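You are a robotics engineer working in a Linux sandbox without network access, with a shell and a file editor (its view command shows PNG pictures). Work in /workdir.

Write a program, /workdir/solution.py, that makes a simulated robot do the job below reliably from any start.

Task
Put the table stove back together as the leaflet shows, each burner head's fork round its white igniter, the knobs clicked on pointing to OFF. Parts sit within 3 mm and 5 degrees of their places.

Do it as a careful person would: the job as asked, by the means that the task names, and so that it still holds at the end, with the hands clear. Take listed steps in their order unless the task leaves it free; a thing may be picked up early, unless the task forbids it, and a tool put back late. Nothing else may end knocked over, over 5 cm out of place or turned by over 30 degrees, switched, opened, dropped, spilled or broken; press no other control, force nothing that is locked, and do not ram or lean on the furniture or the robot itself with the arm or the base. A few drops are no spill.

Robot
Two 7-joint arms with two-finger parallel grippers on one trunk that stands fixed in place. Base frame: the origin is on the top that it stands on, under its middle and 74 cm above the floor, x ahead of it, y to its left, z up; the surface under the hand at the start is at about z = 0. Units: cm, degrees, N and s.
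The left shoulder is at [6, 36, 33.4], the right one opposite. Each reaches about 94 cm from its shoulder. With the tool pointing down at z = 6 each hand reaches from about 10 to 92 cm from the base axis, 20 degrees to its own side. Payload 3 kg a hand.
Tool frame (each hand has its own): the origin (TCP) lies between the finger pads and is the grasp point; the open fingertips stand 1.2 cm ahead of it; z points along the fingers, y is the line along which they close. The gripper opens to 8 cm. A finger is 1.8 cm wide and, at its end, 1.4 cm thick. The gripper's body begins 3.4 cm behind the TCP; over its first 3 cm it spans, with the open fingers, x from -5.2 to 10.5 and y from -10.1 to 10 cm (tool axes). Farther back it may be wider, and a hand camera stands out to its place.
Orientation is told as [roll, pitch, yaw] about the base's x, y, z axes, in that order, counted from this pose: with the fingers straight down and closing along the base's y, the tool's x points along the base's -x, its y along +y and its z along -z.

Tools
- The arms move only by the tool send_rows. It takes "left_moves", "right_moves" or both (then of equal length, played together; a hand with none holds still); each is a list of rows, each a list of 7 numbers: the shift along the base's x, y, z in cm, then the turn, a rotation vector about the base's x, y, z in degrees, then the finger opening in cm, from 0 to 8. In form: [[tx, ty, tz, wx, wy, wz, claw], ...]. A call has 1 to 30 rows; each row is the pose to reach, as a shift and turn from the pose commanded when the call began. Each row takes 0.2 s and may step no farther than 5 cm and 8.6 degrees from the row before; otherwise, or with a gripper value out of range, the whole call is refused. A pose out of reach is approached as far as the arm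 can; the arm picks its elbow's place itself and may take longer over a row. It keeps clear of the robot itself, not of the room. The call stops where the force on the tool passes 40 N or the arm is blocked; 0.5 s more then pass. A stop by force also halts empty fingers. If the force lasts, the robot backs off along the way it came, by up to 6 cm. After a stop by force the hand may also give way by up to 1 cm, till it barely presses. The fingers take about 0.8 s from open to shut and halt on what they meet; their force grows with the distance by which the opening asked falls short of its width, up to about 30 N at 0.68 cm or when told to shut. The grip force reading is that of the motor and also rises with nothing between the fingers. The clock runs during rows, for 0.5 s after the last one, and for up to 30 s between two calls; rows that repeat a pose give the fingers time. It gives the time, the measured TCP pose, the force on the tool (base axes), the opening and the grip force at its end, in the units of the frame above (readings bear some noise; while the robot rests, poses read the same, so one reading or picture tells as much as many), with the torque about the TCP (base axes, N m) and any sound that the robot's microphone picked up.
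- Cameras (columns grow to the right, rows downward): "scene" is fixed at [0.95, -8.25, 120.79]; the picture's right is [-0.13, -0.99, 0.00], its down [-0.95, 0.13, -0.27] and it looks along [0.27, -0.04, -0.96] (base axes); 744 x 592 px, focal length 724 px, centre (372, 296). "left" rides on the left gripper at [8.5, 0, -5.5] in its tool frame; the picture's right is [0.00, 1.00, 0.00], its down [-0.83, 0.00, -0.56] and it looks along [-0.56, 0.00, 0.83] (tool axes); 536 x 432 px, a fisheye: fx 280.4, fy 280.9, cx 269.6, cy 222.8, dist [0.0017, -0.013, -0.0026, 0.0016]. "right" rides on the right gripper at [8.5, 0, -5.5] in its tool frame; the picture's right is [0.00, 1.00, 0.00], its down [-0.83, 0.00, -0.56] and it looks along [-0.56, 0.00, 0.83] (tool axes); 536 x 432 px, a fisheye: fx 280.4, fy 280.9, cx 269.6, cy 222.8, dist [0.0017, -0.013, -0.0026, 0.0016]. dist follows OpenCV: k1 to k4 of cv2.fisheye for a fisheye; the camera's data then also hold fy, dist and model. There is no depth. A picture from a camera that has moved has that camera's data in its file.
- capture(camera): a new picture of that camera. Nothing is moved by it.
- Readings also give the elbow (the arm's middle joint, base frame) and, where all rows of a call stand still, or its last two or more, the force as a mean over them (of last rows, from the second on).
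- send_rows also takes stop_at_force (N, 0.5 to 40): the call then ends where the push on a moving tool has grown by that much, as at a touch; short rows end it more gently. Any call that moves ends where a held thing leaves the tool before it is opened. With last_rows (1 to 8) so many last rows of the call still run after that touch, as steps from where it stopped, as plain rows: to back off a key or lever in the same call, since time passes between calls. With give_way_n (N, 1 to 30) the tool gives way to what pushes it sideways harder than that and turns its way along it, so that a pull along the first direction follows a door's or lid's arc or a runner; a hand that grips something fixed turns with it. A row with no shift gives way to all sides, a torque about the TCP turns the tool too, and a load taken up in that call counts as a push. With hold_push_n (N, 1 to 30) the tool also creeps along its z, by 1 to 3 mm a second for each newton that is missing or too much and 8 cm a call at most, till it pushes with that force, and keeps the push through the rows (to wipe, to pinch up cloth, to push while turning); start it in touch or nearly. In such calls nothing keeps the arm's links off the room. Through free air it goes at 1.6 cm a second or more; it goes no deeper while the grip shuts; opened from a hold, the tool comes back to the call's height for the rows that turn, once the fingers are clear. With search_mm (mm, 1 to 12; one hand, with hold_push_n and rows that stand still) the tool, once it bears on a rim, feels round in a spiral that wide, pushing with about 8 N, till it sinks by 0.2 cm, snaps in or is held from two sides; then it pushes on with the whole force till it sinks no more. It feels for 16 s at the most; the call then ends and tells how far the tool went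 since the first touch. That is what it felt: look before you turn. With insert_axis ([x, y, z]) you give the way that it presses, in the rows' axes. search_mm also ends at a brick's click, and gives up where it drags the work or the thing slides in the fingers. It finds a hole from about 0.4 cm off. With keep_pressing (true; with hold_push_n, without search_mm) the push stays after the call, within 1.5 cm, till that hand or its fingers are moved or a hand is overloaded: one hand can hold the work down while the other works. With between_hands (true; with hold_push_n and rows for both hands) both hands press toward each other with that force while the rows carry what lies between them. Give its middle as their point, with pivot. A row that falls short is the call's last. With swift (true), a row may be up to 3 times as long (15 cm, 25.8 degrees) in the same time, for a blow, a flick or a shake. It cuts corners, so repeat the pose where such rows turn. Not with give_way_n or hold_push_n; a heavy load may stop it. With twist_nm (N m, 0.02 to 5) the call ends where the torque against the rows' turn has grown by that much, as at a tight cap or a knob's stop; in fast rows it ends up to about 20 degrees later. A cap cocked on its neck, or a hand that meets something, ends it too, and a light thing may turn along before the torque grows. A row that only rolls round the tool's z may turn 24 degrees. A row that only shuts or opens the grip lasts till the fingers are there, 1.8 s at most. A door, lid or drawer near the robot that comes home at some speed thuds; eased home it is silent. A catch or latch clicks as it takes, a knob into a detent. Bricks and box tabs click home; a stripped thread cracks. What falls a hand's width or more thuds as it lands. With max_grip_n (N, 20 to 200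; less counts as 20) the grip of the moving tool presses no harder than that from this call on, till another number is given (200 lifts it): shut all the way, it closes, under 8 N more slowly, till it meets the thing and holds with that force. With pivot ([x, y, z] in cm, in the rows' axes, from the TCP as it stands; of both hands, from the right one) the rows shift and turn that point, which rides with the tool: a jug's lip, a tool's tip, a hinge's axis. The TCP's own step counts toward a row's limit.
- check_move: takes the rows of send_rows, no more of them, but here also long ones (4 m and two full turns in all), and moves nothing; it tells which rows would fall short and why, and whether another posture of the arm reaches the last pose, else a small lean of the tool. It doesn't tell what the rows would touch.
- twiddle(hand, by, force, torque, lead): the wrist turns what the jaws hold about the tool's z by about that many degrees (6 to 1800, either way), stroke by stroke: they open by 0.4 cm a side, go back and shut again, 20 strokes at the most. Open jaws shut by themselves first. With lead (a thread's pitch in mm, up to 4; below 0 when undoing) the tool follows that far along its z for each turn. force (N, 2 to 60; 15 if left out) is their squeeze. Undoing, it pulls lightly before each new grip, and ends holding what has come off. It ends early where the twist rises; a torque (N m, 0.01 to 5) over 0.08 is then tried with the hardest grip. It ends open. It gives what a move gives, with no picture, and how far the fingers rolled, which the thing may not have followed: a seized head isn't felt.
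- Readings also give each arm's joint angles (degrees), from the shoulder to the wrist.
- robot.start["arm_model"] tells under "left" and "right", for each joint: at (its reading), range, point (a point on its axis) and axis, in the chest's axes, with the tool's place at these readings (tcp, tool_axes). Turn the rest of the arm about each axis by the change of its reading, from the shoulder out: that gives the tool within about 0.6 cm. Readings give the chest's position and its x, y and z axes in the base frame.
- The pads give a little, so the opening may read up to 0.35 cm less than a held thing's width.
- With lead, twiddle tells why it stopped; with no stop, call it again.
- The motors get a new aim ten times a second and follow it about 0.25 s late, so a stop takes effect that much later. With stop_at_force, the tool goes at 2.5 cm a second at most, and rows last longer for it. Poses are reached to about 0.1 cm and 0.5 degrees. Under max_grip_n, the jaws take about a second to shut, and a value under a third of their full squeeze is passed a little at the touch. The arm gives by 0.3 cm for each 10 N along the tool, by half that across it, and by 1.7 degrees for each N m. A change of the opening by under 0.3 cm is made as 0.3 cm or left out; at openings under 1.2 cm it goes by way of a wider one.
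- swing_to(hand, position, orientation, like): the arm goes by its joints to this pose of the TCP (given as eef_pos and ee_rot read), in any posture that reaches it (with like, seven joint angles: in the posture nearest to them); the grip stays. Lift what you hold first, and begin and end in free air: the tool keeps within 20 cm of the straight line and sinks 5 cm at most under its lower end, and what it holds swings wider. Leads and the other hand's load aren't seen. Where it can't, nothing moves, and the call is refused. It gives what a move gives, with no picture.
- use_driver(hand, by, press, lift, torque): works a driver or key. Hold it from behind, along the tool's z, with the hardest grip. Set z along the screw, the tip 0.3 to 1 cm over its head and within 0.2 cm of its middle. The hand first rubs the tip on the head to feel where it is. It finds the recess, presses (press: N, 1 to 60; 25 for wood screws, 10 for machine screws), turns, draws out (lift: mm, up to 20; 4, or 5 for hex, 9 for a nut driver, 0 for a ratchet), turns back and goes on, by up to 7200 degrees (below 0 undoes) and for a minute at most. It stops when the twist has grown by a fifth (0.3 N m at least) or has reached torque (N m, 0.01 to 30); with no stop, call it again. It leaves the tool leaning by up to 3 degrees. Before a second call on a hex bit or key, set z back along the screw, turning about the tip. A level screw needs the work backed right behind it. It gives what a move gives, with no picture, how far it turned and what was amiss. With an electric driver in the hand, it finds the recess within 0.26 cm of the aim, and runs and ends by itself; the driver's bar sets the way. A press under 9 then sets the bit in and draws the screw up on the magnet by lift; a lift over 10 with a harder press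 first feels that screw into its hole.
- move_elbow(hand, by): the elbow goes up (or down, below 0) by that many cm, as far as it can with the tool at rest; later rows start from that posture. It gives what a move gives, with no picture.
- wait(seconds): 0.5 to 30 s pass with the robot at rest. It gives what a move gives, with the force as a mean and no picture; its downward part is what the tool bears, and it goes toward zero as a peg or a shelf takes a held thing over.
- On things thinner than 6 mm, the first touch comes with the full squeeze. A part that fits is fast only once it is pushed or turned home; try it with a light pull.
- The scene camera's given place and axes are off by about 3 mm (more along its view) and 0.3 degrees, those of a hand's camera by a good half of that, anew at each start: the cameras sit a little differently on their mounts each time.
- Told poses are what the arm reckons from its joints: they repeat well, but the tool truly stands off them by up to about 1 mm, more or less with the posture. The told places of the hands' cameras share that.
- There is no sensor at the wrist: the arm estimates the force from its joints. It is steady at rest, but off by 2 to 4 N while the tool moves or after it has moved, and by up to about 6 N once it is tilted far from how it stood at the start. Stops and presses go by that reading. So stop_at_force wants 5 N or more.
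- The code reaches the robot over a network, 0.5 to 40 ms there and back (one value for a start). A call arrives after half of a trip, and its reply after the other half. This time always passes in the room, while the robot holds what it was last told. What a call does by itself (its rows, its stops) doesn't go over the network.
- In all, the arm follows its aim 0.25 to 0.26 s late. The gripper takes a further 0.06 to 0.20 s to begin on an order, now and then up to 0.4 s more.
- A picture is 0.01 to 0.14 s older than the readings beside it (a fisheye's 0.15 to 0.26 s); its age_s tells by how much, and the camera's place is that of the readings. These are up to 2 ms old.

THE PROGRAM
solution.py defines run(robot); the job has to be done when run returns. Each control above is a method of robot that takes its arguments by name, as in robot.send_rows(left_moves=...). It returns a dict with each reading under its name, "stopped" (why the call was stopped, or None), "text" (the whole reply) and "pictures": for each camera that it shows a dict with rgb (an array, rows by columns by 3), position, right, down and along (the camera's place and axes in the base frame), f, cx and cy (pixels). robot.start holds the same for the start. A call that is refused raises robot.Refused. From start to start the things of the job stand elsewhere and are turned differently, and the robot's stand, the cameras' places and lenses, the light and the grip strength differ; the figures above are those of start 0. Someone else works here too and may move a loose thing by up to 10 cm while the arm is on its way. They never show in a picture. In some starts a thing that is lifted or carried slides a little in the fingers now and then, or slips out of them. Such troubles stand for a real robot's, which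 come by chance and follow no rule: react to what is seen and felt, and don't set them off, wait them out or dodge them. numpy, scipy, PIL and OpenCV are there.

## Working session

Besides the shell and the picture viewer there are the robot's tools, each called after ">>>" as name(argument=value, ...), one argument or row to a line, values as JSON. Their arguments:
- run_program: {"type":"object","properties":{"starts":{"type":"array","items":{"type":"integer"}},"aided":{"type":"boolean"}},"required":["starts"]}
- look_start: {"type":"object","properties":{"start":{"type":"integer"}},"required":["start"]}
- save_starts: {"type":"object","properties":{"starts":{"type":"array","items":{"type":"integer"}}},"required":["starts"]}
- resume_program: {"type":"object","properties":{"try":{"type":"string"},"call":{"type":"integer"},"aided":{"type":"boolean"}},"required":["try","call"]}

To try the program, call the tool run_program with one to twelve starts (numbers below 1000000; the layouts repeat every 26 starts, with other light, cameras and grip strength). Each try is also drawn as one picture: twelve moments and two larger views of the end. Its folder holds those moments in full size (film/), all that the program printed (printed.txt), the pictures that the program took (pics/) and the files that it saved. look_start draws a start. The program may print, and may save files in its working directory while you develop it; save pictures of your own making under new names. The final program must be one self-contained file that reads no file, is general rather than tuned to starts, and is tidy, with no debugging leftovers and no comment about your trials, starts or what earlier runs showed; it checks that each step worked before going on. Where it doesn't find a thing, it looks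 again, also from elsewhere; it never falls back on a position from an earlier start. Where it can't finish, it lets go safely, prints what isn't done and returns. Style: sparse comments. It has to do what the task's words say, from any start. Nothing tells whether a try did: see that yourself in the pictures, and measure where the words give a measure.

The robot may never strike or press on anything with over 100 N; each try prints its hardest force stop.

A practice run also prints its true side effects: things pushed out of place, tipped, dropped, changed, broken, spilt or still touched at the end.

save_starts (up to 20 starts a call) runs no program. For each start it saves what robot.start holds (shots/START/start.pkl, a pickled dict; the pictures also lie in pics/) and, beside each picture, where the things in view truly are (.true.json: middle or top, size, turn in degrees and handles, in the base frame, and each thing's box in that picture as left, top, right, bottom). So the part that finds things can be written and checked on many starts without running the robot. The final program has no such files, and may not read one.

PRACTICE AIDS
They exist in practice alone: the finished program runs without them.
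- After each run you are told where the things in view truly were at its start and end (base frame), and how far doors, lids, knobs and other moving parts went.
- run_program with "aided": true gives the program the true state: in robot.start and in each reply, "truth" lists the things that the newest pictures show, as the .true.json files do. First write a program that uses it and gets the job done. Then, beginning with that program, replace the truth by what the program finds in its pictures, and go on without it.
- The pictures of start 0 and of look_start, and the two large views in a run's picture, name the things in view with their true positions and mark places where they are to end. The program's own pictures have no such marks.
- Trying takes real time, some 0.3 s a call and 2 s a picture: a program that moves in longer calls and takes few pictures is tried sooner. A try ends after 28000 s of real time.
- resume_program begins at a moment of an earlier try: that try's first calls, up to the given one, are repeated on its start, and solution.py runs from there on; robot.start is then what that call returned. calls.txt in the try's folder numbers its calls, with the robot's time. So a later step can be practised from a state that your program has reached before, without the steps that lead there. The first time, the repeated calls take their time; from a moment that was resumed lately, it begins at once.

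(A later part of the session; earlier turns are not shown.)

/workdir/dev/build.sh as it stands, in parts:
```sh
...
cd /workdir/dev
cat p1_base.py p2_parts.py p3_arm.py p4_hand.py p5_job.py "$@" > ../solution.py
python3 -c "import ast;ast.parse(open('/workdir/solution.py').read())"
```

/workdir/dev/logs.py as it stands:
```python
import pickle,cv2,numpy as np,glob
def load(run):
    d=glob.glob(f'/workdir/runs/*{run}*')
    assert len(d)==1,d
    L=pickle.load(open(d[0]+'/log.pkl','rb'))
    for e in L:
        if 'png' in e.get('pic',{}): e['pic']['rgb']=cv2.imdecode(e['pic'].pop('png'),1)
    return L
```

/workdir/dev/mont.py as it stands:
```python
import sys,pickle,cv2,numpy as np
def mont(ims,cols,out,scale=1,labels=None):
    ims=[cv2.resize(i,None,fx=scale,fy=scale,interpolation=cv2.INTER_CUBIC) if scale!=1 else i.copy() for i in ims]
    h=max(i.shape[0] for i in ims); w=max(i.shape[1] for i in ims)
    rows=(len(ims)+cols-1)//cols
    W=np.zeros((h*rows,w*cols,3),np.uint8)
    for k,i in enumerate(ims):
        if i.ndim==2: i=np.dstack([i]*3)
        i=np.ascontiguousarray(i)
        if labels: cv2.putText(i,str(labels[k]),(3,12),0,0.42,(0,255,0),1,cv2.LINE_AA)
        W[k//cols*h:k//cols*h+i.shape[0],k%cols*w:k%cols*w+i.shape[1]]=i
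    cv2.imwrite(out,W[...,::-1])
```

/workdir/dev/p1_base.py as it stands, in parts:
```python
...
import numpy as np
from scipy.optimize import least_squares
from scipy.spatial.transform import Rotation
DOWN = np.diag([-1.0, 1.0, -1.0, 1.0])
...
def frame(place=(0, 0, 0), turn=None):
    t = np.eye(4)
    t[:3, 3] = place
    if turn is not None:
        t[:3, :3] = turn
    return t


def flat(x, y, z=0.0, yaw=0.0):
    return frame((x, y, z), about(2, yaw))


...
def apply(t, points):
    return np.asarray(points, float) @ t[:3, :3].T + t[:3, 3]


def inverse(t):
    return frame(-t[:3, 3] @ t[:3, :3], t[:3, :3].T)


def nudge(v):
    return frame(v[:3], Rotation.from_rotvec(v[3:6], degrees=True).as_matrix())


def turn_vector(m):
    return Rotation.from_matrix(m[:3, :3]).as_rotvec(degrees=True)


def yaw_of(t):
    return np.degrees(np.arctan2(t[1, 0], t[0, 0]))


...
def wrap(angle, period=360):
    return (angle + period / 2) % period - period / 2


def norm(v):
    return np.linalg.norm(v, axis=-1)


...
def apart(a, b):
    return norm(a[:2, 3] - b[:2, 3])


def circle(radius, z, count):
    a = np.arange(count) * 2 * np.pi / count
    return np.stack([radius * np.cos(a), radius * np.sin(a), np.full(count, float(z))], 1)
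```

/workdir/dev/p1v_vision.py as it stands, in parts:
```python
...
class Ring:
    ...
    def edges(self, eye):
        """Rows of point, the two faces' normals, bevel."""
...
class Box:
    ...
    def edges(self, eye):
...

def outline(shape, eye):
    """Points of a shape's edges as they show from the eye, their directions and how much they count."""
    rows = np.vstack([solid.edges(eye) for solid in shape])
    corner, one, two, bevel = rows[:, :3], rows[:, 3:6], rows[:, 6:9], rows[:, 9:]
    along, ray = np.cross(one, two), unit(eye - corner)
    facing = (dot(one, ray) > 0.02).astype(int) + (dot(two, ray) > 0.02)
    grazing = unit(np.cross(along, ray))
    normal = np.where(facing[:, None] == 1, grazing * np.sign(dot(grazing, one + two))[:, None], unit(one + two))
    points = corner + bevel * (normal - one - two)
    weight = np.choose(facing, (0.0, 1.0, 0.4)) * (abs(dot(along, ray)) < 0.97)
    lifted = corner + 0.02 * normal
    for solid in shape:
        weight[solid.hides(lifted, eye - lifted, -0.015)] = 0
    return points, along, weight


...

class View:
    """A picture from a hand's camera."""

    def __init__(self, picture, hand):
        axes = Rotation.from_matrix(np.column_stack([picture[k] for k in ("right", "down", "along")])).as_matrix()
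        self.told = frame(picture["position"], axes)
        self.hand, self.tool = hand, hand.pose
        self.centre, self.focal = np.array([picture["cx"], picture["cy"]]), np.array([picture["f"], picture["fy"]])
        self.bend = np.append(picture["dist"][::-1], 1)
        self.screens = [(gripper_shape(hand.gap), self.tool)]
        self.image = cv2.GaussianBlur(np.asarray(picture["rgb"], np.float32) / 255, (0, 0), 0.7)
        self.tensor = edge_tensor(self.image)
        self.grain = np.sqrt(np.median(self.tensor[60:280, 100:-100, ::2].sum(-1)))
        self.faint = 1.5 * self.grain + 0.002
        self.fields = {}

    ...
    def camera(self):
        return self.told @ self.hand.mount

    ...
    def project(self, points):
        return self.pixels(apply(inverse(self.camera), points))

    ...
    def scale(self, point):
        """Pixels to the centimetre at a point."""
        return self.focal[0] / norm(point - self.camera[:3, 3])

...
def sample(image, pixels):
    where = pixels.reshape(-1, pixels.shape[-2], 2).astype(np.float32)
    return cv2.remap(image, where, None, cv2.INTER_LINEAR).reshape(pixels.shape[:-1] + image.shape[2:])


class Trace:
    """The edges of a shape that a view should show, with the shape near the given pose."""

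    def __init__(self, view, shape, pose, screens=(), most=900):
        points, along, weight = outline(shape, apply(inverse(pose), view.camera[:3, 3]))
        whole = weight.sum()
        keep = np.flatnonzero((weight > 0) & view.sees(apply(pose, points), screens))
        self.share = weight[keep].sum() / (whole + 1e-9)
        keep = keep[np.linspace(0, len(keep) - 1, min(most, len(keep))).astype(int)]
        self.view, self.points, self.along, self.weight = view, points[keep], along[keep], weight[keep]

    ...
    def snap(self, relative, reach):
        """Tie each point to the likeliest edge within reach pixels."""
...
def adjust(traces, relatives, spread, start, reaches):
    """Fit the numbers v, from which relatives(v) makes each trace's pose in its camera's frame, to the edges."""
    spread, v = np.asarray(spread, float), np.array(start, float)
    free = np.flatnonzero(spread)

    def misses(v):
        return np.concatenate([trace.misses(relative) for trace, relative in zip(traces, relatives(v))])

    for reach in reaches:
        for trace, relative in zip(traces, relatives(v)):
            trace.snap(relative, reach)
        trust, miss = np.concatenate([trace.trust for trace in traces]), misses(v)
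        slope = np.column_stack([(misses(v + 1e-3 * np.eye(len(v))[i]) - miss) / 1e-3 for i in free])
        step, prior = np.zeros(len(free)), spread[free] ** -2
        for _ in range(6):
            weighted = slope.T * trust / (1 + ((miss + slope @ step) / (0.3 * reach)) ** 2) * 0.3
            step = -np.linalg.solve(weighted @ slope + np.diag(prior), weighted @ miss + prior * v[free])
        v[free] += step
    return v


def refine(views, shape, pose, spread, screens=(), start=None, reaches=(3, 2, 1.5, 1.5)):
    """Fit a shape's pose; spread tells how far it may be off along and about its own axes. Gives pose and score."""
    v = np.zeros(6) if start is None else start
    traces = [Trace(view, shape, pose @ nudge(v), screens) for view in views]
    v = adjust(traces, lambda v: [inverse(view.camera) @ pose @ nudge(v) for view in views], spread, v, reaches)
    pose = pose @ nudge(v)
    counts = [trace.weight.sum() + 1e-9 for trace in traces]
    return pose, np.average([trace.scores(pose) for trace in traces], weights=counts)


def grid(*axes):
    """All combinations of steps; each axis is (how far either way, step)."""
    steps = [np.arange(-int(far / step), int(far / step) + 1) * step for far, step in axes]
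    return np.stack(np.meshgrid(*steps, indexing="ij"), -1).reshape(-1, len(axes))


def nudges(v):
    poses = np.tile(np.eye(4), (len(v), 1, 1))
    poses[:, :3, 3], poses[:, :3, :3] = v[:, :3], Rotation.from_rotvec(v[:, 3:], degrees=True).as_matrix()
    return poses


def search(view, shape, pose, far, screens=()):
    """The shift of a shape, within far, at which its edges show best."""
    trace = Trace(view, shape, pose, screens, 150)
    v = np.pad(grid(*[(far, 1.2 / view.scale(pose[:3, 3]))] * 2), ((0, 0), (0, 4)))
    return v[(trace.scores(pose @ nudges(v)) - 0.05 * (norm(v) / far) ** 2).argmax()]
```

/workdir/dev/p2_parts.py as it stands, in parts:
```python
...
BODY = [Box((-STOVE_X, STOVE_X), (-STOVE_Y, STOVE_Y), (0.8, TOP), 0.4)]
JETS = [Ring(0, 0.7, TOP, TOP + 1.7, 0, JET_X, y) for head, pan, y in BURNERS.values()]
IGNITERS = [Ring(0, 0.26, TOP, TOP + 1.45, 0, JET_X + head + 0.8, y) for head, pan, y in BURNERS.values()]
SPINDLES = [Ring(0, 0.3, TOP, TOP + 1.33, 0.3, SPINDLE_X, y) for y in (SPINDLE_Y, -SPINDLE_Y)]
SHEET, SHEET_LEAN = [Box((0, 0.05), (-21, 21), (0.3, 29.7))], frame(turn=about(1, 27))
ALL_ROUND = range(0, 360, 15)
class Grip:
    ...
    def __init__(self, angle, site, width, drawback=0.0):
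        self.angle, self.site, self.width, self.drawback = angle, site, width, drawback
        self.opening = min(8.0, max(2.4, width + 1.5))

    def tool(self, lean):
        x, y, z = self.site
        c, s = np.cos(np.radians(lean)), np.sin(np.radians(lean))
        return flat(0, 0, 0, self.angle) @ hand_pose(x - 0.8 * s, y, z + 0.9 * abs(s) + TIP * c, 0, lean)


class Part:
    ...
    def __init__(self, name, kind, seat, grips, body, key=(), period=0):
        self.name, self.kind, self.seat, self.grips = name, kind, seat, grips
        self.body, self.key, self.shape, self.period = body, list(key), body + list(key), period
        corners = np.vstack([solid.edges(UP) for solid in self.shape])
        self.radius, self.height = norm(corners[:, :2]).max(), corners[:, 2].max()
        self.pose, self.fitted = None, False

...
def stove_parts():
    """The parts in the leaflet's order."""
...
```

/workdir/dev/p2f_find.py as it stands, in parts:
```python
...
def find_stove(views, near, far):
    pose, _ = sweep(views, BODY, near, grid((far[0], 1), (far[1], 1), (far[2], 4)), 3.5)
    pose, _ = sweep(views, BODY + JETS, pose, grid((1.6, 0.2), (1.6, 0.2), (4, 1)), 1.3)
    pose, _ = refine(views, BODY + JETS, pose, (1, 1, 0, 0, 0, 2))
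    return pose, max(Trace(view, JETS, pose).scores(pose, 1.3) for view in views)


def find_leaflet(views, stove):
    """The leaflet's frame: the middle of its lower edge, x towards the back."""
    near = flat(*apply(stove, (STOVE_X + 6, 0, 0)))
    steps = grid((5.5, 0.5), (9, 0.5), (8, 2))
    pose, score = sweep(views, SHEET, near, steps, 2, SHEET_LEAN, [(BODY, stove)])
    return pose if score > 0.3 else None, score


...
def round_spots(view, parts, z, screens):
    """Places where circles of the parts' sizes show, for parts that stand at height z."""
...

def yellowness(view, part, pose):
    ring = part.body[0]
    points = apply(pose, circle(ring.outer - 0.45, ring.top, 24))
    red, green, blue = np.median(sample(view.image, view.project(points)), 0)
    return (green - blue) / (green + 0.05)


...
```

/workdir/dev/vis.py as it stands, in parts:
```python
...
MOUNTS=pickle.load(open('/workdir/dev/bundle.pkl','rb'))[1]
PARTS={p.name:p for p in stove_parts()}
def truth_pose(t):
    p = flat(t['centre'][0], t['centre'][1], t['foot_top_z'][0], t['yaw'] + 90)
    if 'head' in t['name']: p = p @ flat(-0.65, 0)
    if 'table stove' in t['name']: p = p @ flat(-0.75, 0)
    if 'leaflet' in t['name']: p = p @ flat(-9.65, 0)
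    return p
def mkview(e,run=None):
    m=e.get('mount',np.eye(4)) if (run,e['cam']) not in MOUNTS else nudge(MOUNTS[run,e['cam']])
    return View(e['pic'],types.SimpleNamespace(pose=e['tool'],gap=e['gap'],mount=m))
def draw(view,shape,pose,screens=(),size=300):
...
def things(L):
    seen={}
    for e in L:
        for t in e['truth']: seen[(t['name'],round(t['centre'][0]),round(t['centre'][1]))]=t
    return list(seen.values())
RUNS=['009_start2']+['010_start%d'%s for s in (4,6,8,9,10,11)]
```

View /tmp/a.png

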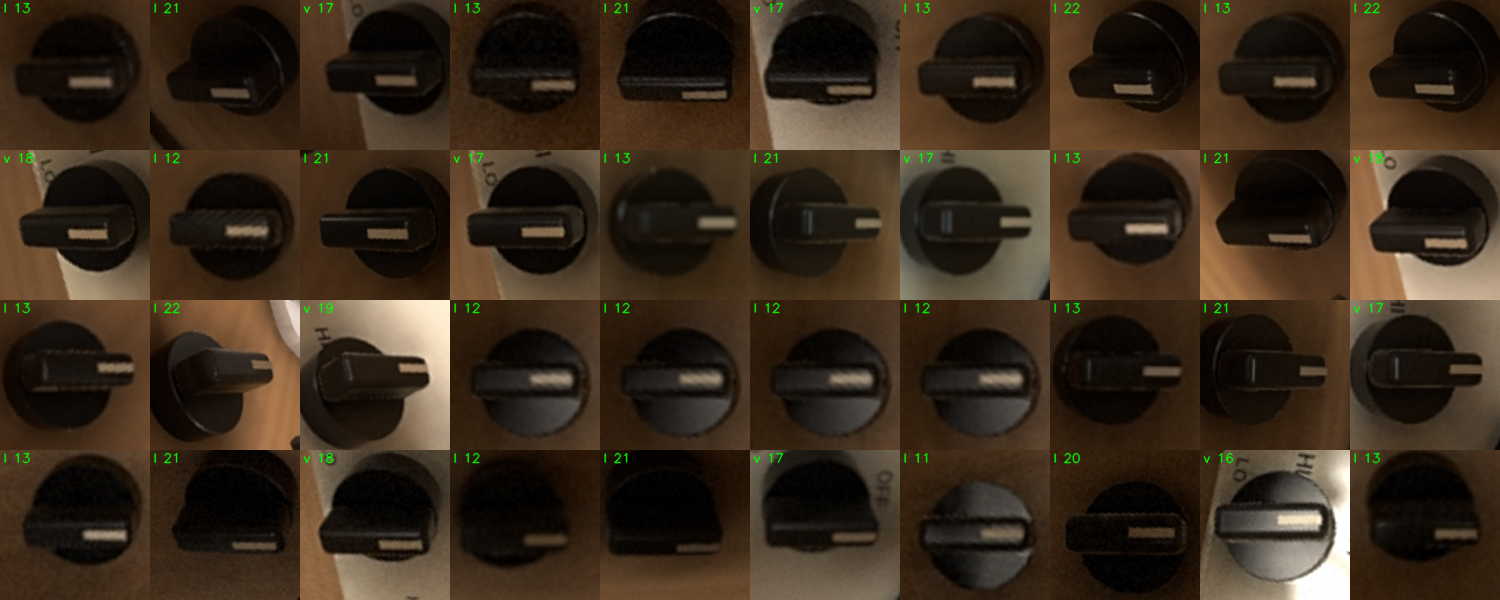

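```bash
cd /workdir/dev && python3 - <<'E'
s=open('p1_base.py').read()
s=s.replace("from scipy.optimize import least_squares","from scipy.optimize import linear_sum_assignment")
open('p1_base.py','w').write(s)

s=open('p1v_vision.py').read()
s=s.replace('''def outline(shape, eye):
    """Points of a shape's edges as they show from the eye, their directions and how much they count."""
    rows = np.vstack([solid.edges(eye) for solid in shape])''','''def outline(shape, eye, only=None):
    """Points of a shape's edges as they show from the eye, their directions and how much they count."""
    rows = np.vstack([solid.edges(eye) for solid in only or shape])''')
s=s.replace('''    def __init__(self, view, shape, pose, screens=(), most=900):
        points, along, weight = outline(shape, apply(inverse(pose), view.camera[:3, 3]))''','''    def __init__(self, view, shape, pose, screens=(), most=900, only=None):
        points, along, weight = outline(shape, apply(inverse(pose), view.camera[:3, 3]), only)''')
i=s.index('def refine(')
j=s.index('def grid(')
s=s[:i]+'''def refine(views, shape, pose, spread, screens=(), start=np.zeros(6), reaches=(3, 2, 1.5, 1.5), tail=np.eye(4)):
    """Fit a shape that lies at pose @ tail; spread tells how far the pose may be off. Gives its place and score."""
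    traces = [Trace(view, shape, pose @ nudge(start) @ tail, screens) for view in views]
    v = adjust(traces, lambda v: [inverse(view.camera) @ pose @ nudge(v) @ tail for view in views],
               spread, start, reaches)
    pose = pose @ nudge(v) @ tail
    counts = [trace.weight.sum() + 1e-9 for trace in traces]
    return pose, np.average([trace.scores(pose) for trace in traces], weights=counts)


'''+s[j:]
s+='''def hunt(views, shape, pose, spread, screens=(), tail=np.eye(4)):
    """Like refine, but from the best of many guesses."""
    chance, spread, fits = np.random.default_rng(0), np.array(spread, float), []
    guesses = chance.normal(size=(2500, 6)) * spread * chance.uniform(0, 2, (2500, 1))
    traces = [Trace(view, shape, pose @ tail, screens, 100) for view in views]
    fine = max(view.scale((pose @ tail)[:3, 3]) for view in views) / 20

    def ranked(v, traces, blur):
        scores = sum(trace.scores(pose @ nudges(v) @ tail, blur) for trace in traces) / len(traces)
        return v[np.argsort(0.02 * norm(v / (spread + 1e-9)) - scores)]

    guesses, starts = ranked(guesses, traces, 3 if fine > 0.8 else 2), [np.zeros(6)]
    while len(guesses) and len(starts) < 6:
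        starts.append(guesses[0])
        guesses = guesses[norm((guesses - guesses[0]) / (spread + 1e-9)) > 1]
    for v in starts:
        if v.any():
            traces = [Trace(view, shape, pose @ nudge(v) @ tail, screens, 100) for view in views]
            for blur, part in ((2, 0.3), (2, 0.15), (1.3, 0.08)):
                v = ranked(v + chance.normal(size=(250, 6)) * spread * part * chance.random((250, 1)), traces, blur)[0]
        found, score = refine(views, shape, pose, spread, screens, v, tail=tail)
        fits.append((score - 0.02 * norm(v / (spread + 1e-9)), found, score))
    return max(fits, key=lambda fit: fit[0])[1:]


'''
open('p1v_vision.py','w').write(s)

s=open('p2f_find.py').read()
i=s.index('def yellowness')
s=s[:i]+'''def colour(view, pose, points):
    return np.median(sample(view.image, view.project(apply(pose, points))), 0)


def turn_to_fit(view, part, pose, screens):
    """The pose turned about its own z so that the part's key shows best."""
    yaws, scores = np.arange(0, part.period, 3.0), []
    for group in np.split(yaws, part.period // 45):
        trace = Trace(view, part.shape, pose @ flat(0, 0, 0, group.mean()), screens, 150, part.key)
        scores.append(trace.scores(pose @ nudges(np.outer(group, np.eye(6)[5]))) * trace.share ** 0.25)
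    return pose @ flat(0, 0, 0, wrap(yaws[np.concatenate(scores).argmax()], part.period))


def match(view, part, pose, far, screens):
    """Fit a part that stands within far of a pose, however it is turned. Gives its pose and score."""
    pose = pose @ nudge(search(view, part.body, pose, far, screens))
    if part.key:
        pose = turn_to_fit(view, part, pose, screens)
    spread = (0.3, 0.3, 0, 0, 0, 5 * bool(part.key))
    pose, score = refine([view], part.shape, pose, spread, screens, reaches=(2, 1.5))
    if part.kind == "knob":
        stripe = np.linspace((0.5, 0, 2.82), (1.3, 0, 2.82), 5)
        if colour(view, pose, stripe)[0] < colour(view, pose, stripe * (-1, 1, 1))[0]:
            pose, score = refine([view], part.shape, pose @ flat(0, 0, 0, 180), spread, screens, reaches=(2, 1.5))
    red, green, blue = colour(view, pose, circle(part.body[0].outer - 0.45, part.body[0].top, 24))
    brass = np.clip(((green - blue) / (green + 0.05) - 0.2) / 0.2, 0, 1)
    return pose, score * (1 - 0.5 * abs(brass - (part.kind == "crown")))


def find_parts(views, parts, screens):
    """Pose and score of each part that the views show on the table."""
    groups = []
    for _, part, pose in sorted((s for v in views for s in round_spots(v, parts, 0, screens)), key=lambda s: -s[0]):
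        group = next((g for g in groups if apart(next(iter(g.values())), pose) < 2), None)
        if group is None:
            groups.append({part: pose})
        else:
            group.setdefault(part, pose)
    groups = groups[:len(parts) + 14]
    scores = np.zeros((len(parts), len(groups)))
    for (i, part), (j, group) in product(enumerate(parts), enumerate(groups)):
        if part in group:
            pose = group[part]
            worth = np.array([v.scale(pose[:3, 3]) * Trace(v, part.body, pose, screens).share ** 2 for v in views])
            best = [k for k in np.argsort(-worth)[:2] if worth[k] > 2]
            fits = [match(views[k], part, pose, 0.7, screens) for k in best]
            if fits:
                group[part], scores[i, j] = fits[0][0], np.average([f[1] for f in fits], weights=worth[best] ** 2)
    pairs = zip(*linear_sum_assignment(np.maximum(scores, 0.45), maximize=True))
    return {parts[i]: (groups[j][parts[i]], scores[i, j]) for i, j in pairs if scores[i, j] > 0.45}


def align_camera(hand, views, stove):
    """Fit how a hand's camera sits on its mount, from views of the stove. Gives the stove's pose."""
    seen = [refine([view], STOVE, stove, (0.5, 0.5, 0.3, 0.4, 0.4, 1), start=search(view, STOVE, stove, 1.2),
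                   reaches=(6, 4, 3, 2, 1.5))[0] for view in views]
    traces = [Trace(view, STOVE, pose) for view, pose in zip(views, seen)]
    for trace, pose in zip(traces, seen):
        trace.snap(inverse(trace.view.camera) @ pose, 2)
    spread = [0.2] * 6 + [0.5, 0.5, 0.05, 0.05, 0.05, 1] + [0.03] * 6 * len(views)
    v = adjust(traces, lambda v: [inverse(view.told @ nudge(v)) @ stove @ nudge(v[6:]) @ nudge(v[12 + 6 * i:])
                                  for i, view in enumerate(views)], spread, np.zeros(len(spread)), (30, 2, 1.5, 1.5))
    hand.mount = nudge(v)
    return stove @ flat(*v[6:8], 0, v[11])


'''
open('p2f_find.py','w').write(s)
s=open('p1v_vision.py').read()
s=s.replace('''    for reach in reaches:
        for trace, relative in zip(traces, relatives(v)):
            trace.snap(relative, reach)
''','''    for reach in reaches:
        for trace, relative in zip(traces, relatives(v)):
            if reach < 10:
                trace.snap(relative, reach)
''')
open('p1v_vision.py','w').write(s)
s=open('p2_parts.py').read()
s=s.replace("SHEET, SHEET_LEAN =","STOVE = BODY + JETS + IGNITERS\nSHEET, SHEET_LEAN =")
open('p2_parts.py','w').write(s)
E
cat > /tmp/t5.py <<'E'
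exec(open('/workdir/dev/vis.py').read())
for run in RUNS:
    L=load(run); H={c:types.SimpleNamespace(mount=np.eye(4),gap=8) for c in('left','right')}
    def mk(e):
        h=H[e['cam']]; h.pose=e['tool']; h.gap=e['gap']; return View(e['pic'],h)
    views=[mk(e) for e in L[:12]]
    TT=things(L[:6]); T=[t for t in TT if t['name'] in PARTS]
    ts=truth_pose([t for t in TT if t['name']=='table stove'][0])
    stove,sc=find_stove([views[1],views[4]],flat(40,-5),(14,26,16))
    t0=time.time()
    for vs in (views[6:9],views[9:12]):
        h=vs[0].hand; c=[k for k in H if H[k] is h][0]
        stove=align_camera(h,vs,stove); d=inverse(nudge(MOUNTS[run,c]))@h.mount; e=inverse(ts)@stove
        print(run,c,'mount err',d[:3,3],turn_vector(d),'stove err',e[:2,3],'%.2f'%yaw_of(e),'true',MOUNTS[run,c])
    lf,_=find_leaflet(views[:3],stove)
    scr=[(BODY,stove),(SHEET,lf@SHEET_LEAN)]
    t1=time.time(); parts=stove_parts()
    F=find_parts(views[:6],parts,scr); out=[]
    for p in parts:
        if p not in F: out.append(p.name+' MISSING'); continue
        tp=min([truth_pose(t) for t in T if t['name']==p.name],key=lambda q:apart(q,F[p][0]))
        out.append('%s %.2f %.2f'%(p.name[0]+p.kind,F[p][1],apart(tp,F[p][0]))+(' %.0f'%wrap(yaw_of(F[p][0])-yaw_of(tp),p.period) if p.period else ''))
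    print('   t %.1f %.1f'%(t1-t0,time.time()-t1),' | '.join(out))
E
python3 /tmp/t5.py
```

```text
009_start2 left mount err [-0.    0.06 -0.15] [0.13 0.01 0.13] stove err [-0.14  0.11] -0.05 true [ 0.03  0.12 -0.03 -0.15 -0.06 -0.18]
009_start2 right mount err [ 0.15 -0.04 -0.05] [-0.48 -0.08  0.17] stove err [ 0.22 -0.02] 0.09 true [-0.03  0.06  0.16  0.39  0.13 -0.16]
   t 1.8 20.6 lpan 0.89 0.10 2 | span 0.89 0.16 0 | lhead 0.58 0.28 -1 | shead 0.68 0.36 -8 | lcrown 0.81 0.13 | scrown 0.75 0.08 | lcap 0.86 0.22 | scap 0.91 0.27 | large pan support MISSING | ssupport 0.50 0.25 -3 | cring 0.91 0.18 | gknob 0.83 0.14 5 | gknob 0.75 0.12 -2
010_start4 left mount err [ 0.1   0.1  -0.12] [ 0.01 -0.24  0.04] stove err [ 0.03 -0.1 ] -0.41 true [ 0.05  0.12  0.3  -0.09  0.31 -0.02]
010_start4 right mount err [ 0.12  0.14 -0.13] [ 0.02 -0.17  0.25] stove err [-0.1   0.13] -0.65 true [-0.2  -0.18  0.13  0.05  0.09 -0.3 ]
   t 1.5 19.5 lpan 0.88 0.12 -1 | span 0.91 0.26 1 | lhead 0.64 0.04 2 | shead 0.64 0.23 1 | lcrown 0.81 0.42 | scrown 0.76 0.07 | lcap 0.86 0.03 | scap 0.84 0.22 | lsupport 0.79 0.13 -0 | ssupport 0.75 0.22 -1 | cring 0.90 0.36 | gknob 0.76 0.34 4 | gknob 0.78 0.23 2
010_start6 left mount err [ 0.04  0.05 -0.13] [ 0.12 -0.03  0.17] stove err [0.06 0.08] -0.19 true [ 0.08  0.05 -0.23 -0.04  0.15 -0.12]
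010_start6 right mount err [ 0.1   0.02 -0.11] [-0.01 -0.24  0.15] stove err [ 0.1  -0.17] -0.23 true [-0.    0.01 -0.08  0.01  0.28 -0.15]
   t 1.6 19.8 lpan 0.87 0.06 1 | span 0.88 0.25 1 | lhead 0.70 0.06 1 | shead 0.66 0.30 -1 | lcrown 0.85 0.21 | scrown 0.80 0.19 | lcap 0.90 0.11 | scap 0.91 0.29 | lsupport 0.77 0.12 0 | ssupport 0.74 0.26 -0 | cring 0.89 0.15 | gknob 0.76 0.28 -2 | gknob 0.81 0.20 1
010_start8 left mount err [ 0.01  0.06 -0.14] [ 0.06 -0.08 -0.17] stove err [ 0.01 -0.11] 0.20 true [0.05 0.15 0.07 0.04 0.12 0.19]
010_start8 right mount err [-0.04  0.16  0.16] [0.18 0.08 0.01] stove err [-0.01  0.3 ] 0.06 true [-0.01 -0.22  0.42 -0.16 -0.04  0.02]
   t 1.8 19.4 lpan 0.87 0.28 2 | span 0.85 0.25 -3 | lhead 0.72 0.06 0 | shead 0.70 0.23 1 | lcrown 0.88 0.24 | scrown 0.72 0.27 | lcap 0.94 0.04 | scap 0.92 0.10 | lsupport 0.80 0.12 -0 | ssupport 0.78 0.19 -0 | cring 0.92 0.37 | gknob 0.79 0.23 -3 | gknob 0.77 0.18 -175
010_start9 left mount err [ 0.04  0.08 -0.15] [ 0.09 -0.05 -0.03] stove err [-0.07 -0.06] 0.24 true [-0.06  0.01  0.11 -0.13  0.21  0.12]
010_start9 right mount err [-0.03  0.08 -0.13] [ 0.05  0.1  -0.35] stove err [0.01 0.18] 0.44 true [ 0.14  0.09 -0.02  0.04 -0.04  0.37]
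   t 1.6 20.6 lpan 0.80 0.12 3 | span 0.89 0.19 4 | lhead 0.59 0.23 1 | shead 0.76 0.21 -0 | lcrown 0.89 0.19 | scrown 0.80 0.17 | lcap 0.93 0.13 | scap 0.90 0.10 | lsupport 0.79 0.14 0 | ssupport 0.77 0.15 0 | cring 0.90 0.20 | gknob 0.75 0.21 -8 | gknob 0.85 0.24 -2
010_start10 left mount err [-0.03  0.08 -0.12] [ 0.03 -0.01  0.03] stove err [-0.03 -0.09] -0.17 true [-0.03  0.06  0.12  0.01  0.14  0.05]
010_start10 right mount err [ 0.11 -0.02 -0.13] [-0.07 -0.01  0.35] stove err [-0.03  0.29] -0.07 true [-0.14  0.23 -0.14  0.02  0.06 -0.31]
   t 2.0 18.8 lpan 0.87 0.12 3 | span 0.77 0.33 0 | lhead 0.68 0.22 -0 | shead 0.52 0.22 -3 | lcrown 0.88 0.18 | scrown 0.84 0.21 | lcap 0.90 0.22 | scap 0.86 0.15 | lsupport 0.76 0.17 -0 | ssupport 0.72 0.31 -0 | cring 0.93 0.34 | gknob 0.73 0.27 3 | gknob 0.69 0.27 -3
010_start11 left mount err [ 0.01  0.09 -0.12] [ 0.09 -0.05  0.05] stove err [ 0.01 -0.05] -0.27 true [-0.08  0.02 -0.17 -0.11 -0.05 -0.1 ]
010_start11 right mount err [-0.04  0.17 -0.17] [ 0.24 -0.01 -0.08] stove err [-0.29  0.12] -0.26 true [ 0.2  -0.22  0.33 -0.18  0.04  0.05]
   t 1.7 20.1 lpan 0.83 0.26 1 | span 0.88 0.35 2 | lhead 0.69 0.31 2 | shead 0.68 0.22 0 | lcrown 0.73 0.42 | scrown 0.83 0.08 | lcap 0.89 0.11 | scap 0.92 0.30 | lsupport 0.78 0.03 0 | ssupport 0.79 0.40 0 | cring 0.91 0.33 | gknob 0.82 0.39 -3 | gknob 0.73 0.42 2
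```

```bash
cd /workdir/dev && cat > /tmp/t6.py <<'E'
exec(open('/workdir/dev/vis.py').read())
ims=[]
run='010_start10'
L=load(run); TT=things(L[:6]); ts=truth_pose([t for t in TT if t['name']=='table stove'][0])
for e in L[9:12]:
    v=mkview(e,run); ims.append(draw(v,STOVE,ts,size=780))
run='009_start2'
L=load(run); TT=things(L[:6]); ts=truth_pose([t for t in TT if t['name']=='table stove'][0])
ims.append(cv2.resize(np.vstack([np.hstack([e['pic']['rgb'][::-1,::-1] for e in L[i:i+2]]) for i in (0,4)]),(780,628)))
mont(ims,2,'/tmp/a.png')
E
python3 /tmp/t6.py
```

```text
(no output)
```

View /tmp/a.png

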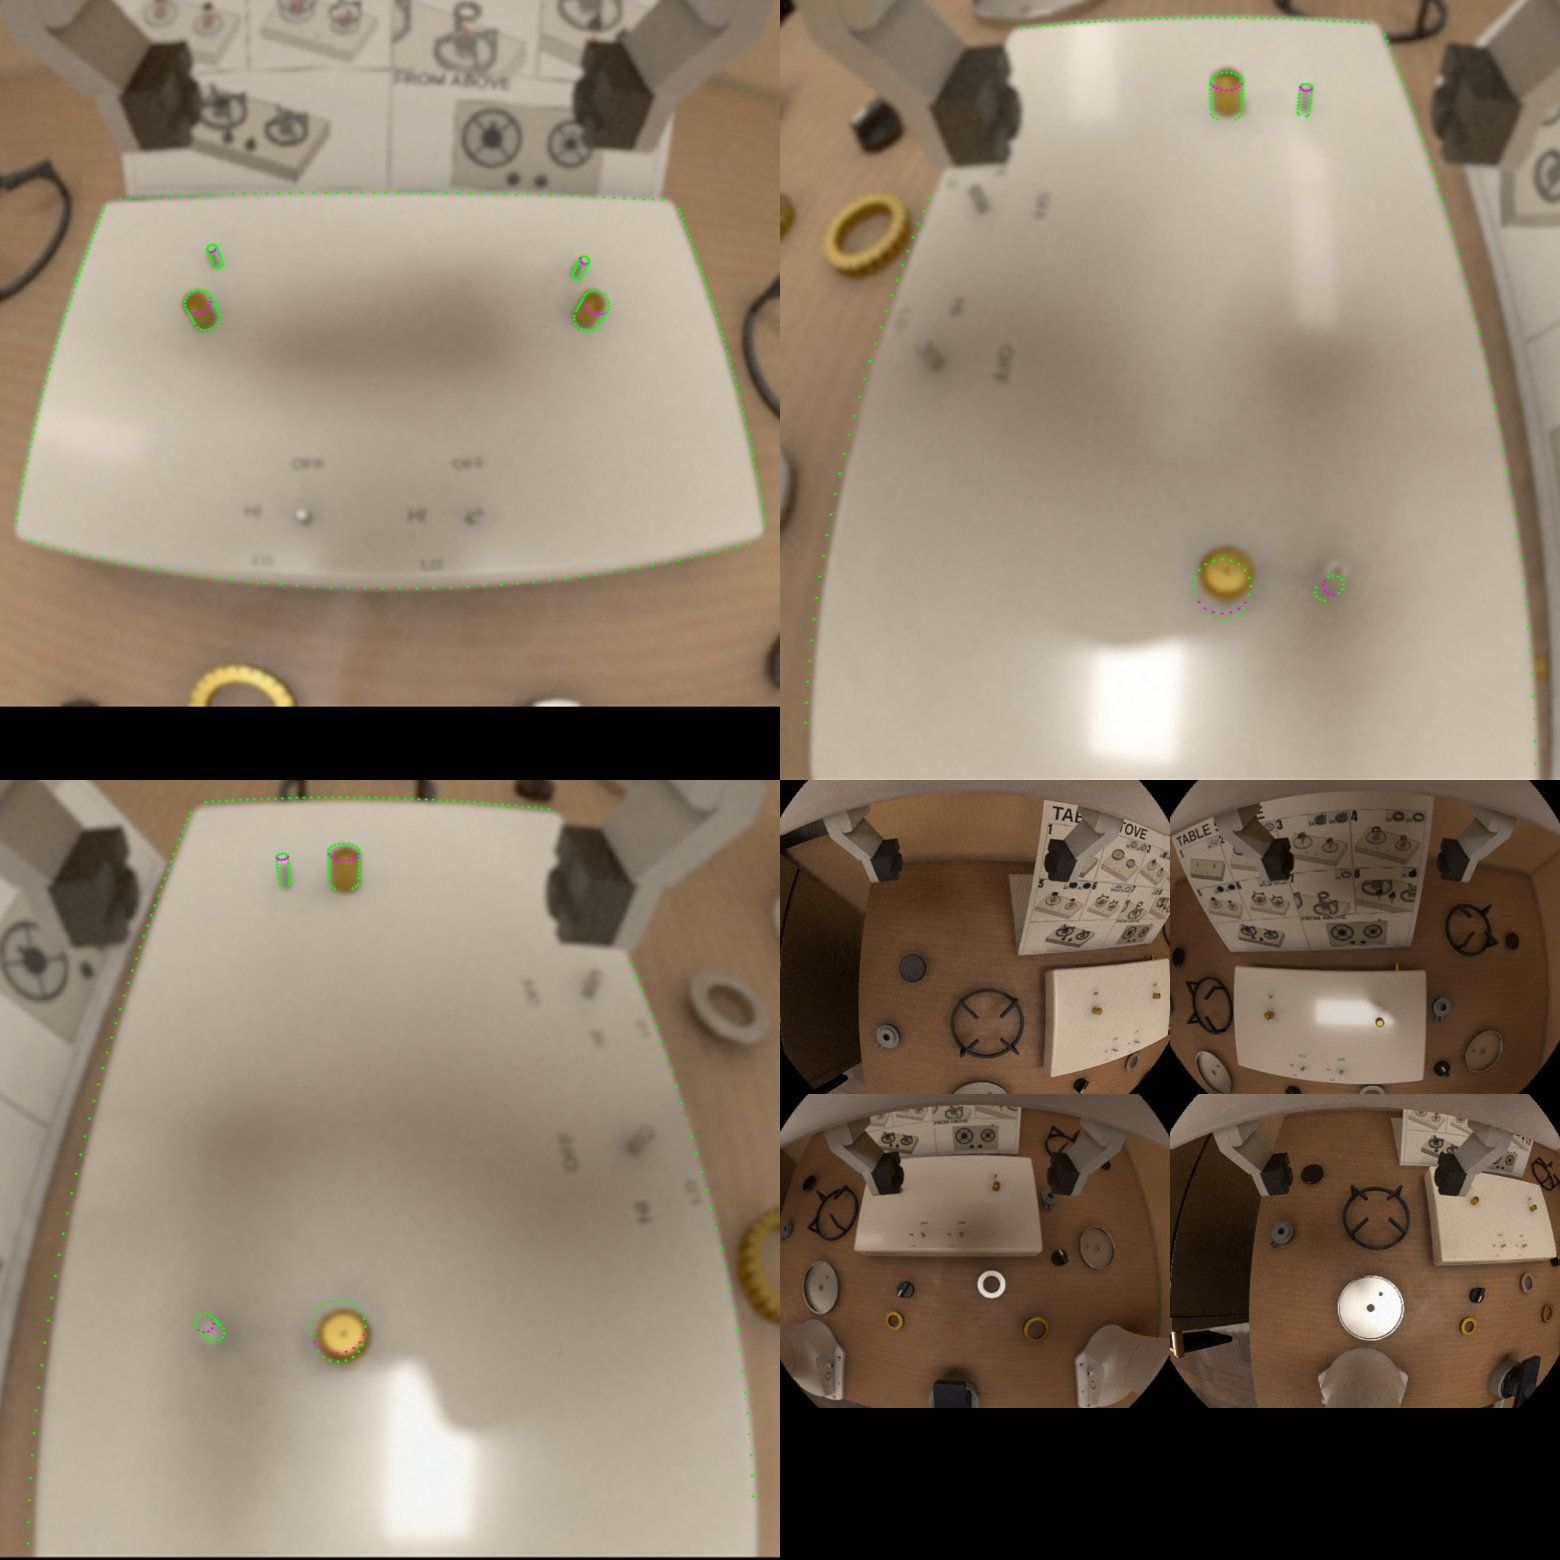

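```bash
cd /workdir/dev && cat > /tmp/t7.py <<'E'
exec(open('/workdir/dev/vis.py').read())
for run in RUNS[3:]:
    L=load(run); TT=things(L[:6]); tt=[t for t in TT if t['name']=='table stove'][0]; ts=truth_pose(tt)
    print(run,tt['centre'],tt['yaw'])
    for e in L[6:12]+[e for e in L if e['tag']=='sight'][:3]:
        v=mkview(e,run); 
        p,s=refine([v],STOVE,ts,(0.5,0.5,0.3,.3,.3,1),start=search(v,STOVE,ts,1.2),reaches=(6,4,3,2,1.5,1.5)); d=inverse(ts)@p
        print('  ',e['cam'],e['tag'],(inverse(v.tool)@v.told)[:3,3],e['pic'].get('age_s'),'yaw %4.0f'%yaw_of(v.tool@DOWN),'fit',d[:3,3],turn_vector(d),'%.2f'%s)
E
python3 /tmp/t7.py; sed -n 1,60p bundle.py
```

```text
010_start8 [43.7, -9.3, 4.0] -90.0
   left stove [ 8.52 -0.12 -5.45] 0.205 yaw   -0 fit [ 0.04 -0.06 -0.16] [ 0.13 -0.02  0.15] 0.88
   left stove [ 8.39 -0.03 -5.45] 0.222 yaw  -90 fit [ 0.05 -0.17 -0.14] [-0.18 -0.16  0.01] 0.84
   left stove [ 8.62  0.01 -5.44] 0.204 yaw   90 fit [-0.   -0.03 -0.16] [0.02 0.03 0.09] 0.90
   right stove [ 8.62  0.21 -5.63] 0.241 yaw    0 fit [-0.16  0.29  0.13] [-0.04 -0.13  0.07] 0.88
   right stove [ 8.32  0.12 -5.65] 0.222 yaw   90 fit [-0.01  0.16  0.1 ] [ 0.17 -0.13  0.03] 0.87
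   right stove [ 8.7  -0.1  -5.65] 0.211 yaw  -90 fit [-0.    0.47  0.13] [-0.16  0.02 -0.01] 0.87
   right sight [ 8.51  0.22 -5.65] 0.214 yaw   15 fit [-0.09  0.31  0.06] [ 0.01 -0.07  0.09] 0.82
   right sight [ 8.52  0.2  -5.67] 0.236 yaw   30 fit [-0.12  0.25  0.17] [-0.1  -0.01  0.37] 0.64
   left sight [ 8.57  0.11 -5.45] 0.201 yaw  135 fit [-0.06 -0.1  -0.12] [-0.12  0.21  0.11] 0.69
010_start9 [36.5, 4.0, 4.0] -90.0
   left stove [ 8.56 -0.06 -5.46] 0.158 yaw   -0 fit [-0.04 -0.09 -0.2 ] [0.03 0.05 0.29] 0.88
   left stove [ 8.45 -0.07 -5.46] 0.153 yaw  -90 fit [-0.07 -0.12 -0.14] [-0.11  0.05  0.15] 0.80
   left stove [ 8.54  0.08 -5.48] 0.162 yaw   90 fit [-0.04  0.03 -0.14] [0.06 0.01 0.23] 0.87
   right stove [ 8.5   0.17 -5.59] 0.176 yaw   -0 fit [-0.    0.21 -0.18] [0.09 0.04 0.11] 0.88
   right stove [ 8.36 -0.03 -5.58] 0.195 yaw   90 fit [ 0.03  0.26 -0.16] [0.08 0.06 0.09] 0.87
   right stove [ 8.64  0.01 -5.63] 0.202 yaw  -90 fit [ 0.01  0.15 -0.14] [-0.1  -0.03  0.06] 0.84
   left sight [ 8.52 -0.06 -5.45] 0.173 yaw  -15 fit [ 0.02 -0.1  -0.16] [-0.06  0.03  0.31] 0.67
   left sight [ 8.46  0.1  -5.48] 0.18 yaw -180 fit [-0.11 -0.06 -0.08] [ 0.   -0.06  0.3 ] 0.68
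   left sight [ 8.46  0.09 -5.46] 0.151 yaw  165 fit [-0.1  -0.08 -0.12] [-0.09 -0.01  0.23] 0.67
010_start10 [43.3, -18.8, 4.0] -87.0
   left stove [ 8.57 -0.12 -5.45] 0.162 yaw    3 fit [-0.04 -0.07 -0.16] [ 0.01  0.02 -0.06] 0.84
   left stove [ 8.37 -0.05 -5.46] 0.172 yaw  -87 fit [ 0.03 -0.12 -0.15] [-0.05  0.03 -0.22] 0.80
   left stove [ 8.64  0.07 -5.45] 0.167 yaw   93 fit [-0.05 -0.05 -0.13] [ 0.05 -0.08 -0.14] 0.87
   right stove [ 8.52  0.25 -5.68] 0.227 yaw    3 fit [-0.    0.12 -0.12] [-0.11  0.07  0.31] 0.88
   right stove [ 8.3   0.06 -5.64] 0.227 yaw   93 fit [ 0.09  0.37 -0.16] [-0.04 -0.08  0.23] 0.86
   right stove [ 8.74 -0.   -5.64] 0.207 yaw  -87 fit [-0.14  0.22 -0.12] [0.04 0.13 0.2 ] 0.83
   right sight [ 8.33  0.08 -5.65] 0.224 yaw   78 fit [ 0.18  0.34 -0.14] [-0.18 -0.05  0.34] 0.59
   right sight [ 8.69  0.17 -5.63] 0.238 yaw  -27 fit [-0.05  0.12 -0.17] [-0.08  0.12  0.22] 0.60
   right sight [ 8.52 -0.22 -5.68] 0.213 yaw -162 fit [-0.04  0.31 -0.08] [ 0.05 -0.13  0.3 ] 0.64
010_start11 [42.2, 1.3, 4.0] -96.0
   left stove [ 8.43 -0.07 -5.46] 0.157 yaw   -6 fit [ 0.01 -0.05 -0.17] [ 0.12  0.03 -0.04] 0.88
   left stove [ 8.41  0.06 -5.46] 0.167 yaw  -96 fit [ 0.02 -0.12 -0.16] [-0.05  0.01 -0.22] 0.81
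   left stove [ 8.59 -0.03 -5.47] 0.185 yaw   84 fit [ 0.01 -0.02 -0.13] [ 0.15  0.01 -0.2 ] 0.88
   right stove [ 8.68  0.05 -5.59] 0.249 yaw   -6 fit [-0.27  0.16 -0.2 ] [ 0.11 -0.03 -0.25] 0.87
   right stove [ 8.44  0.19 -5.6 ] 0.235 yaw   84 fit [-0.33  0.22 -0.15] [ 0.27  0.09 -0.33] 0.84
   right stove [ 8.56 -0.16 -5.61] 0.218 yaw  -96 fit [-0.24  0.06 -0.17] [-0.19  0.01 -0.33] 0.83
   right sight [ 8.67  0.07 -5.61] 0.229 yaw   -6 fit [-0.22  0.15 -0.13] [-0.08 -0.05 -0.21] 0.44
   left sight [ 8.46 -0.04 -5.43] 0.162 yaw  -20 fit [ 0.07 -0.05 -0.18] [-0.05  0.05 -0.25] 0.58
   right sight [ 8.34  0.02 -5.65] 0.238 yaw  144 fit [-0.32  0.07 -0.12] [-0.13  0.04 -0.3 ] 0.58
exec(open('/workdir/dev/vis.py').read())
import pickle,sys
np.set_printoptions(precision=2,suppress=True,linewidth=200)
RUNS=['009_start2']+['010_start%d'%s for s in (4,6,8,9,10,11)]
obs=[]
FIX={'drip':[4],'head':[3],'crown':[2],'cap':[2],'support':[5],'ring':[6],'knob':[5],'stove':[]}
def prep():
    o=obs[-1]
    if 'v' not in o: o['v']=search(o['view'],o['f'](o['d0']),o['pose'],.6); o['view'].fields={}; del o['view'].tensor
for run in RUNS:
    for i,e in enumerate(load(run)):
        if e['tag']=='stove':
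            t=tnear(e,'table stove'); v=mkview(e)
            obs+=[dict(run=run,i=i,view=v,cam=e['cam'],key=k,f=f,pose=truth_pose(t),d0=f.__defaults__[0],free=False) for k,f in (('stove',stove_shape),)]
            prep()
        elif e['tag'] in('locate','sight') and e['part']:
            t=tnear(e,e['part'])
            if not t or t['tilt'] or (e['tag']=='sight' and norm(np.array(t['centre'])-e['tool'][:3,3])>8): continue
            f,g=shape_of(e['part']); obs.append(dict(run=run,i=i,view=mkview(e),cam=e['cam'],key=e['part'],f=f,pose=truth_pose(t),d0=g.__defaults__[0],free=e['tag']=='sight')); prep()
D={o['key']:np.array(o['d0'],float) for o in obs}; D0={k:v.copy() for k,v in D.items()}
M={(o['run'],o['cam']):np.zeros(6) for o in obs}
idx={};n=0
for k in D: idx[k]=np.arange(n,n+len(D[k])); n+=len(D[k])
for k in M: idx[k]=np.arange(n,n+6); n+=6
print(len(obs),n)
MS=np.array([.2,.2,.2,.2,.2,.2])
for it,reach in enumerate((4,3,3,2,2,2,1.5,1.5,1.5,1.5)):
    H=np.zeros((n,n)); g=np.zeros(n); back=[]; res={}
    for o in obs:
        k,m=o['key'],(o['run'],o['cam']); v=o['view']; v.camera=v.told@nudge(M[m]); pose=o['pose']@nudge(o['v']); rel=inverse(v.camera)@pose
        eye=inverse(rel)[:3,3]; sh=o['f'](D[k]); P,A,W=outline(sh,eye); keep=np.flatnonzero((W>0)&v.sees(apply(pose,P)))
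        if len(keep)<20: continue
        t=Trace.__new__(Trace); t.view,t.points,t.along,t.weight=v,P[keep],A[keep],W[keep]; t.snap(rel,reach); r=t.misses(rel); J=[]
        for j in range(len(D[k])):
            Q=outline(o['f'](D[k]+1e-4*np.eye(len(D[k]))[j]),eye)[0]
            if len(Q)!=len(P): J.append(0*r); continue
            t.points=Q[keep]; J.append(((t.misses(rel)-r)/1e-4).clip(-200,200))
        t.points=P[keep]
        for j in range(6): J.append((t.misses(inverse(v.told@nudge(M[m]+1e-3*np.eye(6)[j]))@pose)-r)/1e-3)
        for j in range(6): J.append((t.misses(inverse(v.camera)@o['pose']@nudge(o['v']+1e-3*np.eye(6)[j]))-r)/1e-3)
        J=np.array(J).T; w=t.trust/(1+(r/(0.4*reach))**2)*.3; A=(J.T*w)@J; b=(J.T*w)@r
        pr=np.array([.06,.06,.05 if o['free'] else .03,.4 if o['free'] else .1,.4 if o['free'] else .1,.4])**-2
        C=np.linalg.inv(A[-6:,-6:]+np.diag(pr)); bv=b[-6:]+pr*o['v']; ii=np.concatenate([idx[k],idx[m]])
        H[np.ix_(ii,ii)]+=A[:-6,:-6]-A[:-6,-6:]@C@A[-6:,:-6]; g[ii]+=b[:-6]-A[:-6,-6:]@C@bv; back.append((o,C,bv,A[-6:,:-6],ii))
        res.setdefault(k,[]).append((w*r*r).sum()/w.sum())
    for k in D:
        p=np.full(len(D[k]),.15**-2)
        for w,j in FIX.items():
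            if w in k: p[j]=.002**-2
        H[idx[k],idx[k]]+=p; g[idx[k]]+=(D[k]-D0[k])*p
    for k in M: H[idx[k],idx[k]]+=MS**-2; g[idx[k]]+=M[k]*MS**-2
    s=-np.linalg.solve(H,g)
    for k in D: D[k]+=s[idx[k]]
    for k in M: M[k]+=s[idx[k]]
    for o,C,bv,B,ii in back: o['v']=o['v']-C@(bv+B@s[ii])
for k in D: print(k,D[k],'rms %.2f'%np.sqrt(np.mean(res[k])), 'n',len(res[k]))
for k in M: print(k,M[k])
for c in('left','right'):
    V=np.array([o['pose'][:3,:3]@o['v'][:3] for o in obs if o['cam']==c]); print(c,V.mean(0),V.std(0))
pickle.dump((D,M),open('/workdir/dev/bundle.pkl','wb'))
```

```bash
cd /workdir/dev && python3 - <<'E'
s=open('p1v_vision.py').read()
s=s.replace('''        axes = Rotation.from_matrix(np.column_stack([picture[k] for k in ("right", "down", "along")])).as_matrix()
        self.told = frame(picture["position"], axes)
''','')
s=s.replace("return self.told @ self.hand.mount","return self.tool @ self.hand.mount")
s=s.replace('''class View:
''','''def camera_pose(picture):
    axes = np.column_stack([picture[k] for k in ("right", "down", "along")])
    return frame(picture["position"], Rotation.from_matrix(axes).as_matrix())


class View:
''')
open('p1v_vision.py','w').write(s)
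s=open('p2f_find.py').read()
s=s.replace("inverse(view.told @ nudge(v))","inverse(view.camera @ nudge(v))").replace("hand.mount = nudge(v)","hand.mount = hand.mount @ nudge(v)").replace("spread = [0.2] * 6 +","spread = [0.3] * 6 +")
open('p2f_find.py','w').write(s)
E
cat > /tmp/t7.py <<'E'
exec(open('/workdir/dev/vis.py').read())
NOM=frame((8.5,0,-5.5),np.array([[0,1,0],[-np.cos(np.radians(34)),0,-np.sin(np.radians(34))],[-np.sin(np.radians(34)),0,np.cos(np.radians(34))]]).T)
M={}
for run in RUNS:
    L=load(run); TT=things(L[:6]); tt=[t for t in TT if t['name']=='table stove'][0]; ts=truth_pose(tt)
    for c in('left','right'):
        E=[e for e in L if e['cam']==c]
        R=np.array([turn_vector(inverse(NOM)@inverse(e['tool'])@camera_pose(e['pic'])) for e in E])
        h=types.SimpleNamespace(mount=inverse(E[0]['tool'])@camera_pose(E[0]['pic']),gap=8); vs=[]
        for e in E:
            if e['tag']=='stove': h.pose=e['tool']; vs.append(View(e['pic'],h))
        st=align_camera(h,vs,ts@flat(.3,-.3,0,.5)); d=inverse(ts)@st; m=inverse(NOM)@h.mount; M[run,c]=h.mount
        print(run,c,'told rot',R.mean(0),R.std(0),'mount',m[:3,3],turn_vector(m),'stove',d[:2,3],'%.2f'%yaw_of(d))
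pickle.dump(M,open('/tmp/M.pkl','wb'))
E
python3 /tmp/t7.py
```

```text
009_start2 left told rot [-0.21 -0.02  0.02] [0.03 0.03 0.03] mount [ 0.01  0.16 -0.15] [-0.23 -0.02 -0.03] stove [-0.05  0.04] -0.01
009_start2 right told rot [-0.21 -0.01  0.02] [0.03 0.03 0.03] mount [ 0.11  0.11 -0.01] [-0.32  0.09  0.03] stove [ 0.02 -0.07] 0.13
010_start4 left told rot [-0.2  -0.05  0.02] [0.05 0.05 0.04] mount [0.1  0.19 0.21] [-0.28  0.13 -0.04] stove [ 0.01 -0.05] -0.27
010_start4 right told rot [-0.23 -0.02  0.03] [0.06 0.05 0.04] mount [-0.13 -0.01 -0.11] [-0.13 -0.07 -0.13] stove [0.08 0.  ] -0.50
010_start6 left told rot [-0.23  0.02 -0.01] [0.06 0.05 0.04] mount [ 0.12  0.09 -0.35] [-0.16  0.17  0.02] stove [0.01 0.02] -0.16
010_start6 right told rot [-0.19  0.01 -0.03] [0.07 0.04 0.03] mount [ 0.06  0.09 -0.28] [-0.21  0.16 -0.12] stove [ 0.08 -0.04] -0.12
010_start8 left told rot [-0.21 -0.01  0.04] [0.07 0.05 0.04] mount [ 0.04  0.2  -0.03] [-0.09  0.05 -0.01] stove [ 0.01 -0.01] 0.25
010_start8 right told rot [-0.23 -0.02  0.03] [0.07 0.06 0.04] mount [-0.05 -0.01  0.47] [-0.19  0.03  0.07] stove [0.06 0.13] 0.07
010_start9 left told rot [-0.21  0.01 -0.  ] [0.05 0.04 0.03] mount [-0.03  0.08 -0.01] [-0.27  0.19  0.1 ] stove [ 0.04 -0.01] 0.26
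010_start9 right told rot [-0.2   0.   -0.01] [0.05 0.04 0.03] mount [ 0.14  0.23 -0.24] [-0.09  0.03  0.  ] stove [0.02 0.04] 0.44
010_start10 left told rot [-0.23  0.    0.03] [0.04 0.03 0.03] mount [-0.09  0.11  0.04] [-0.18  0.17  0.05] stove [0.04 0.01] -0.08
010_start10 right told rot [-0.22 -0.    0.02] [0.04 0.04 0.03] mount [-0.03  0.28 -0.41] [-0.27  0.09  0.03] stove [-0.01  0.05] 0.02
010_start11 left told rot [-0.21 -0.01  0.02] [0.06 0.05 0.04] mount [-0.09  0.09 -0.28] [-0.24 -0.02 -0.13] stove [-0.04  0.  ] -0.11
010_start11 right told rot [-0.22 -0.01  0.02] [0.05 0.06 0.04] mount [0.15 0.   0.09] [-0.16  0.06 -0.06] stove [-0.12  0.02] -0.17
```

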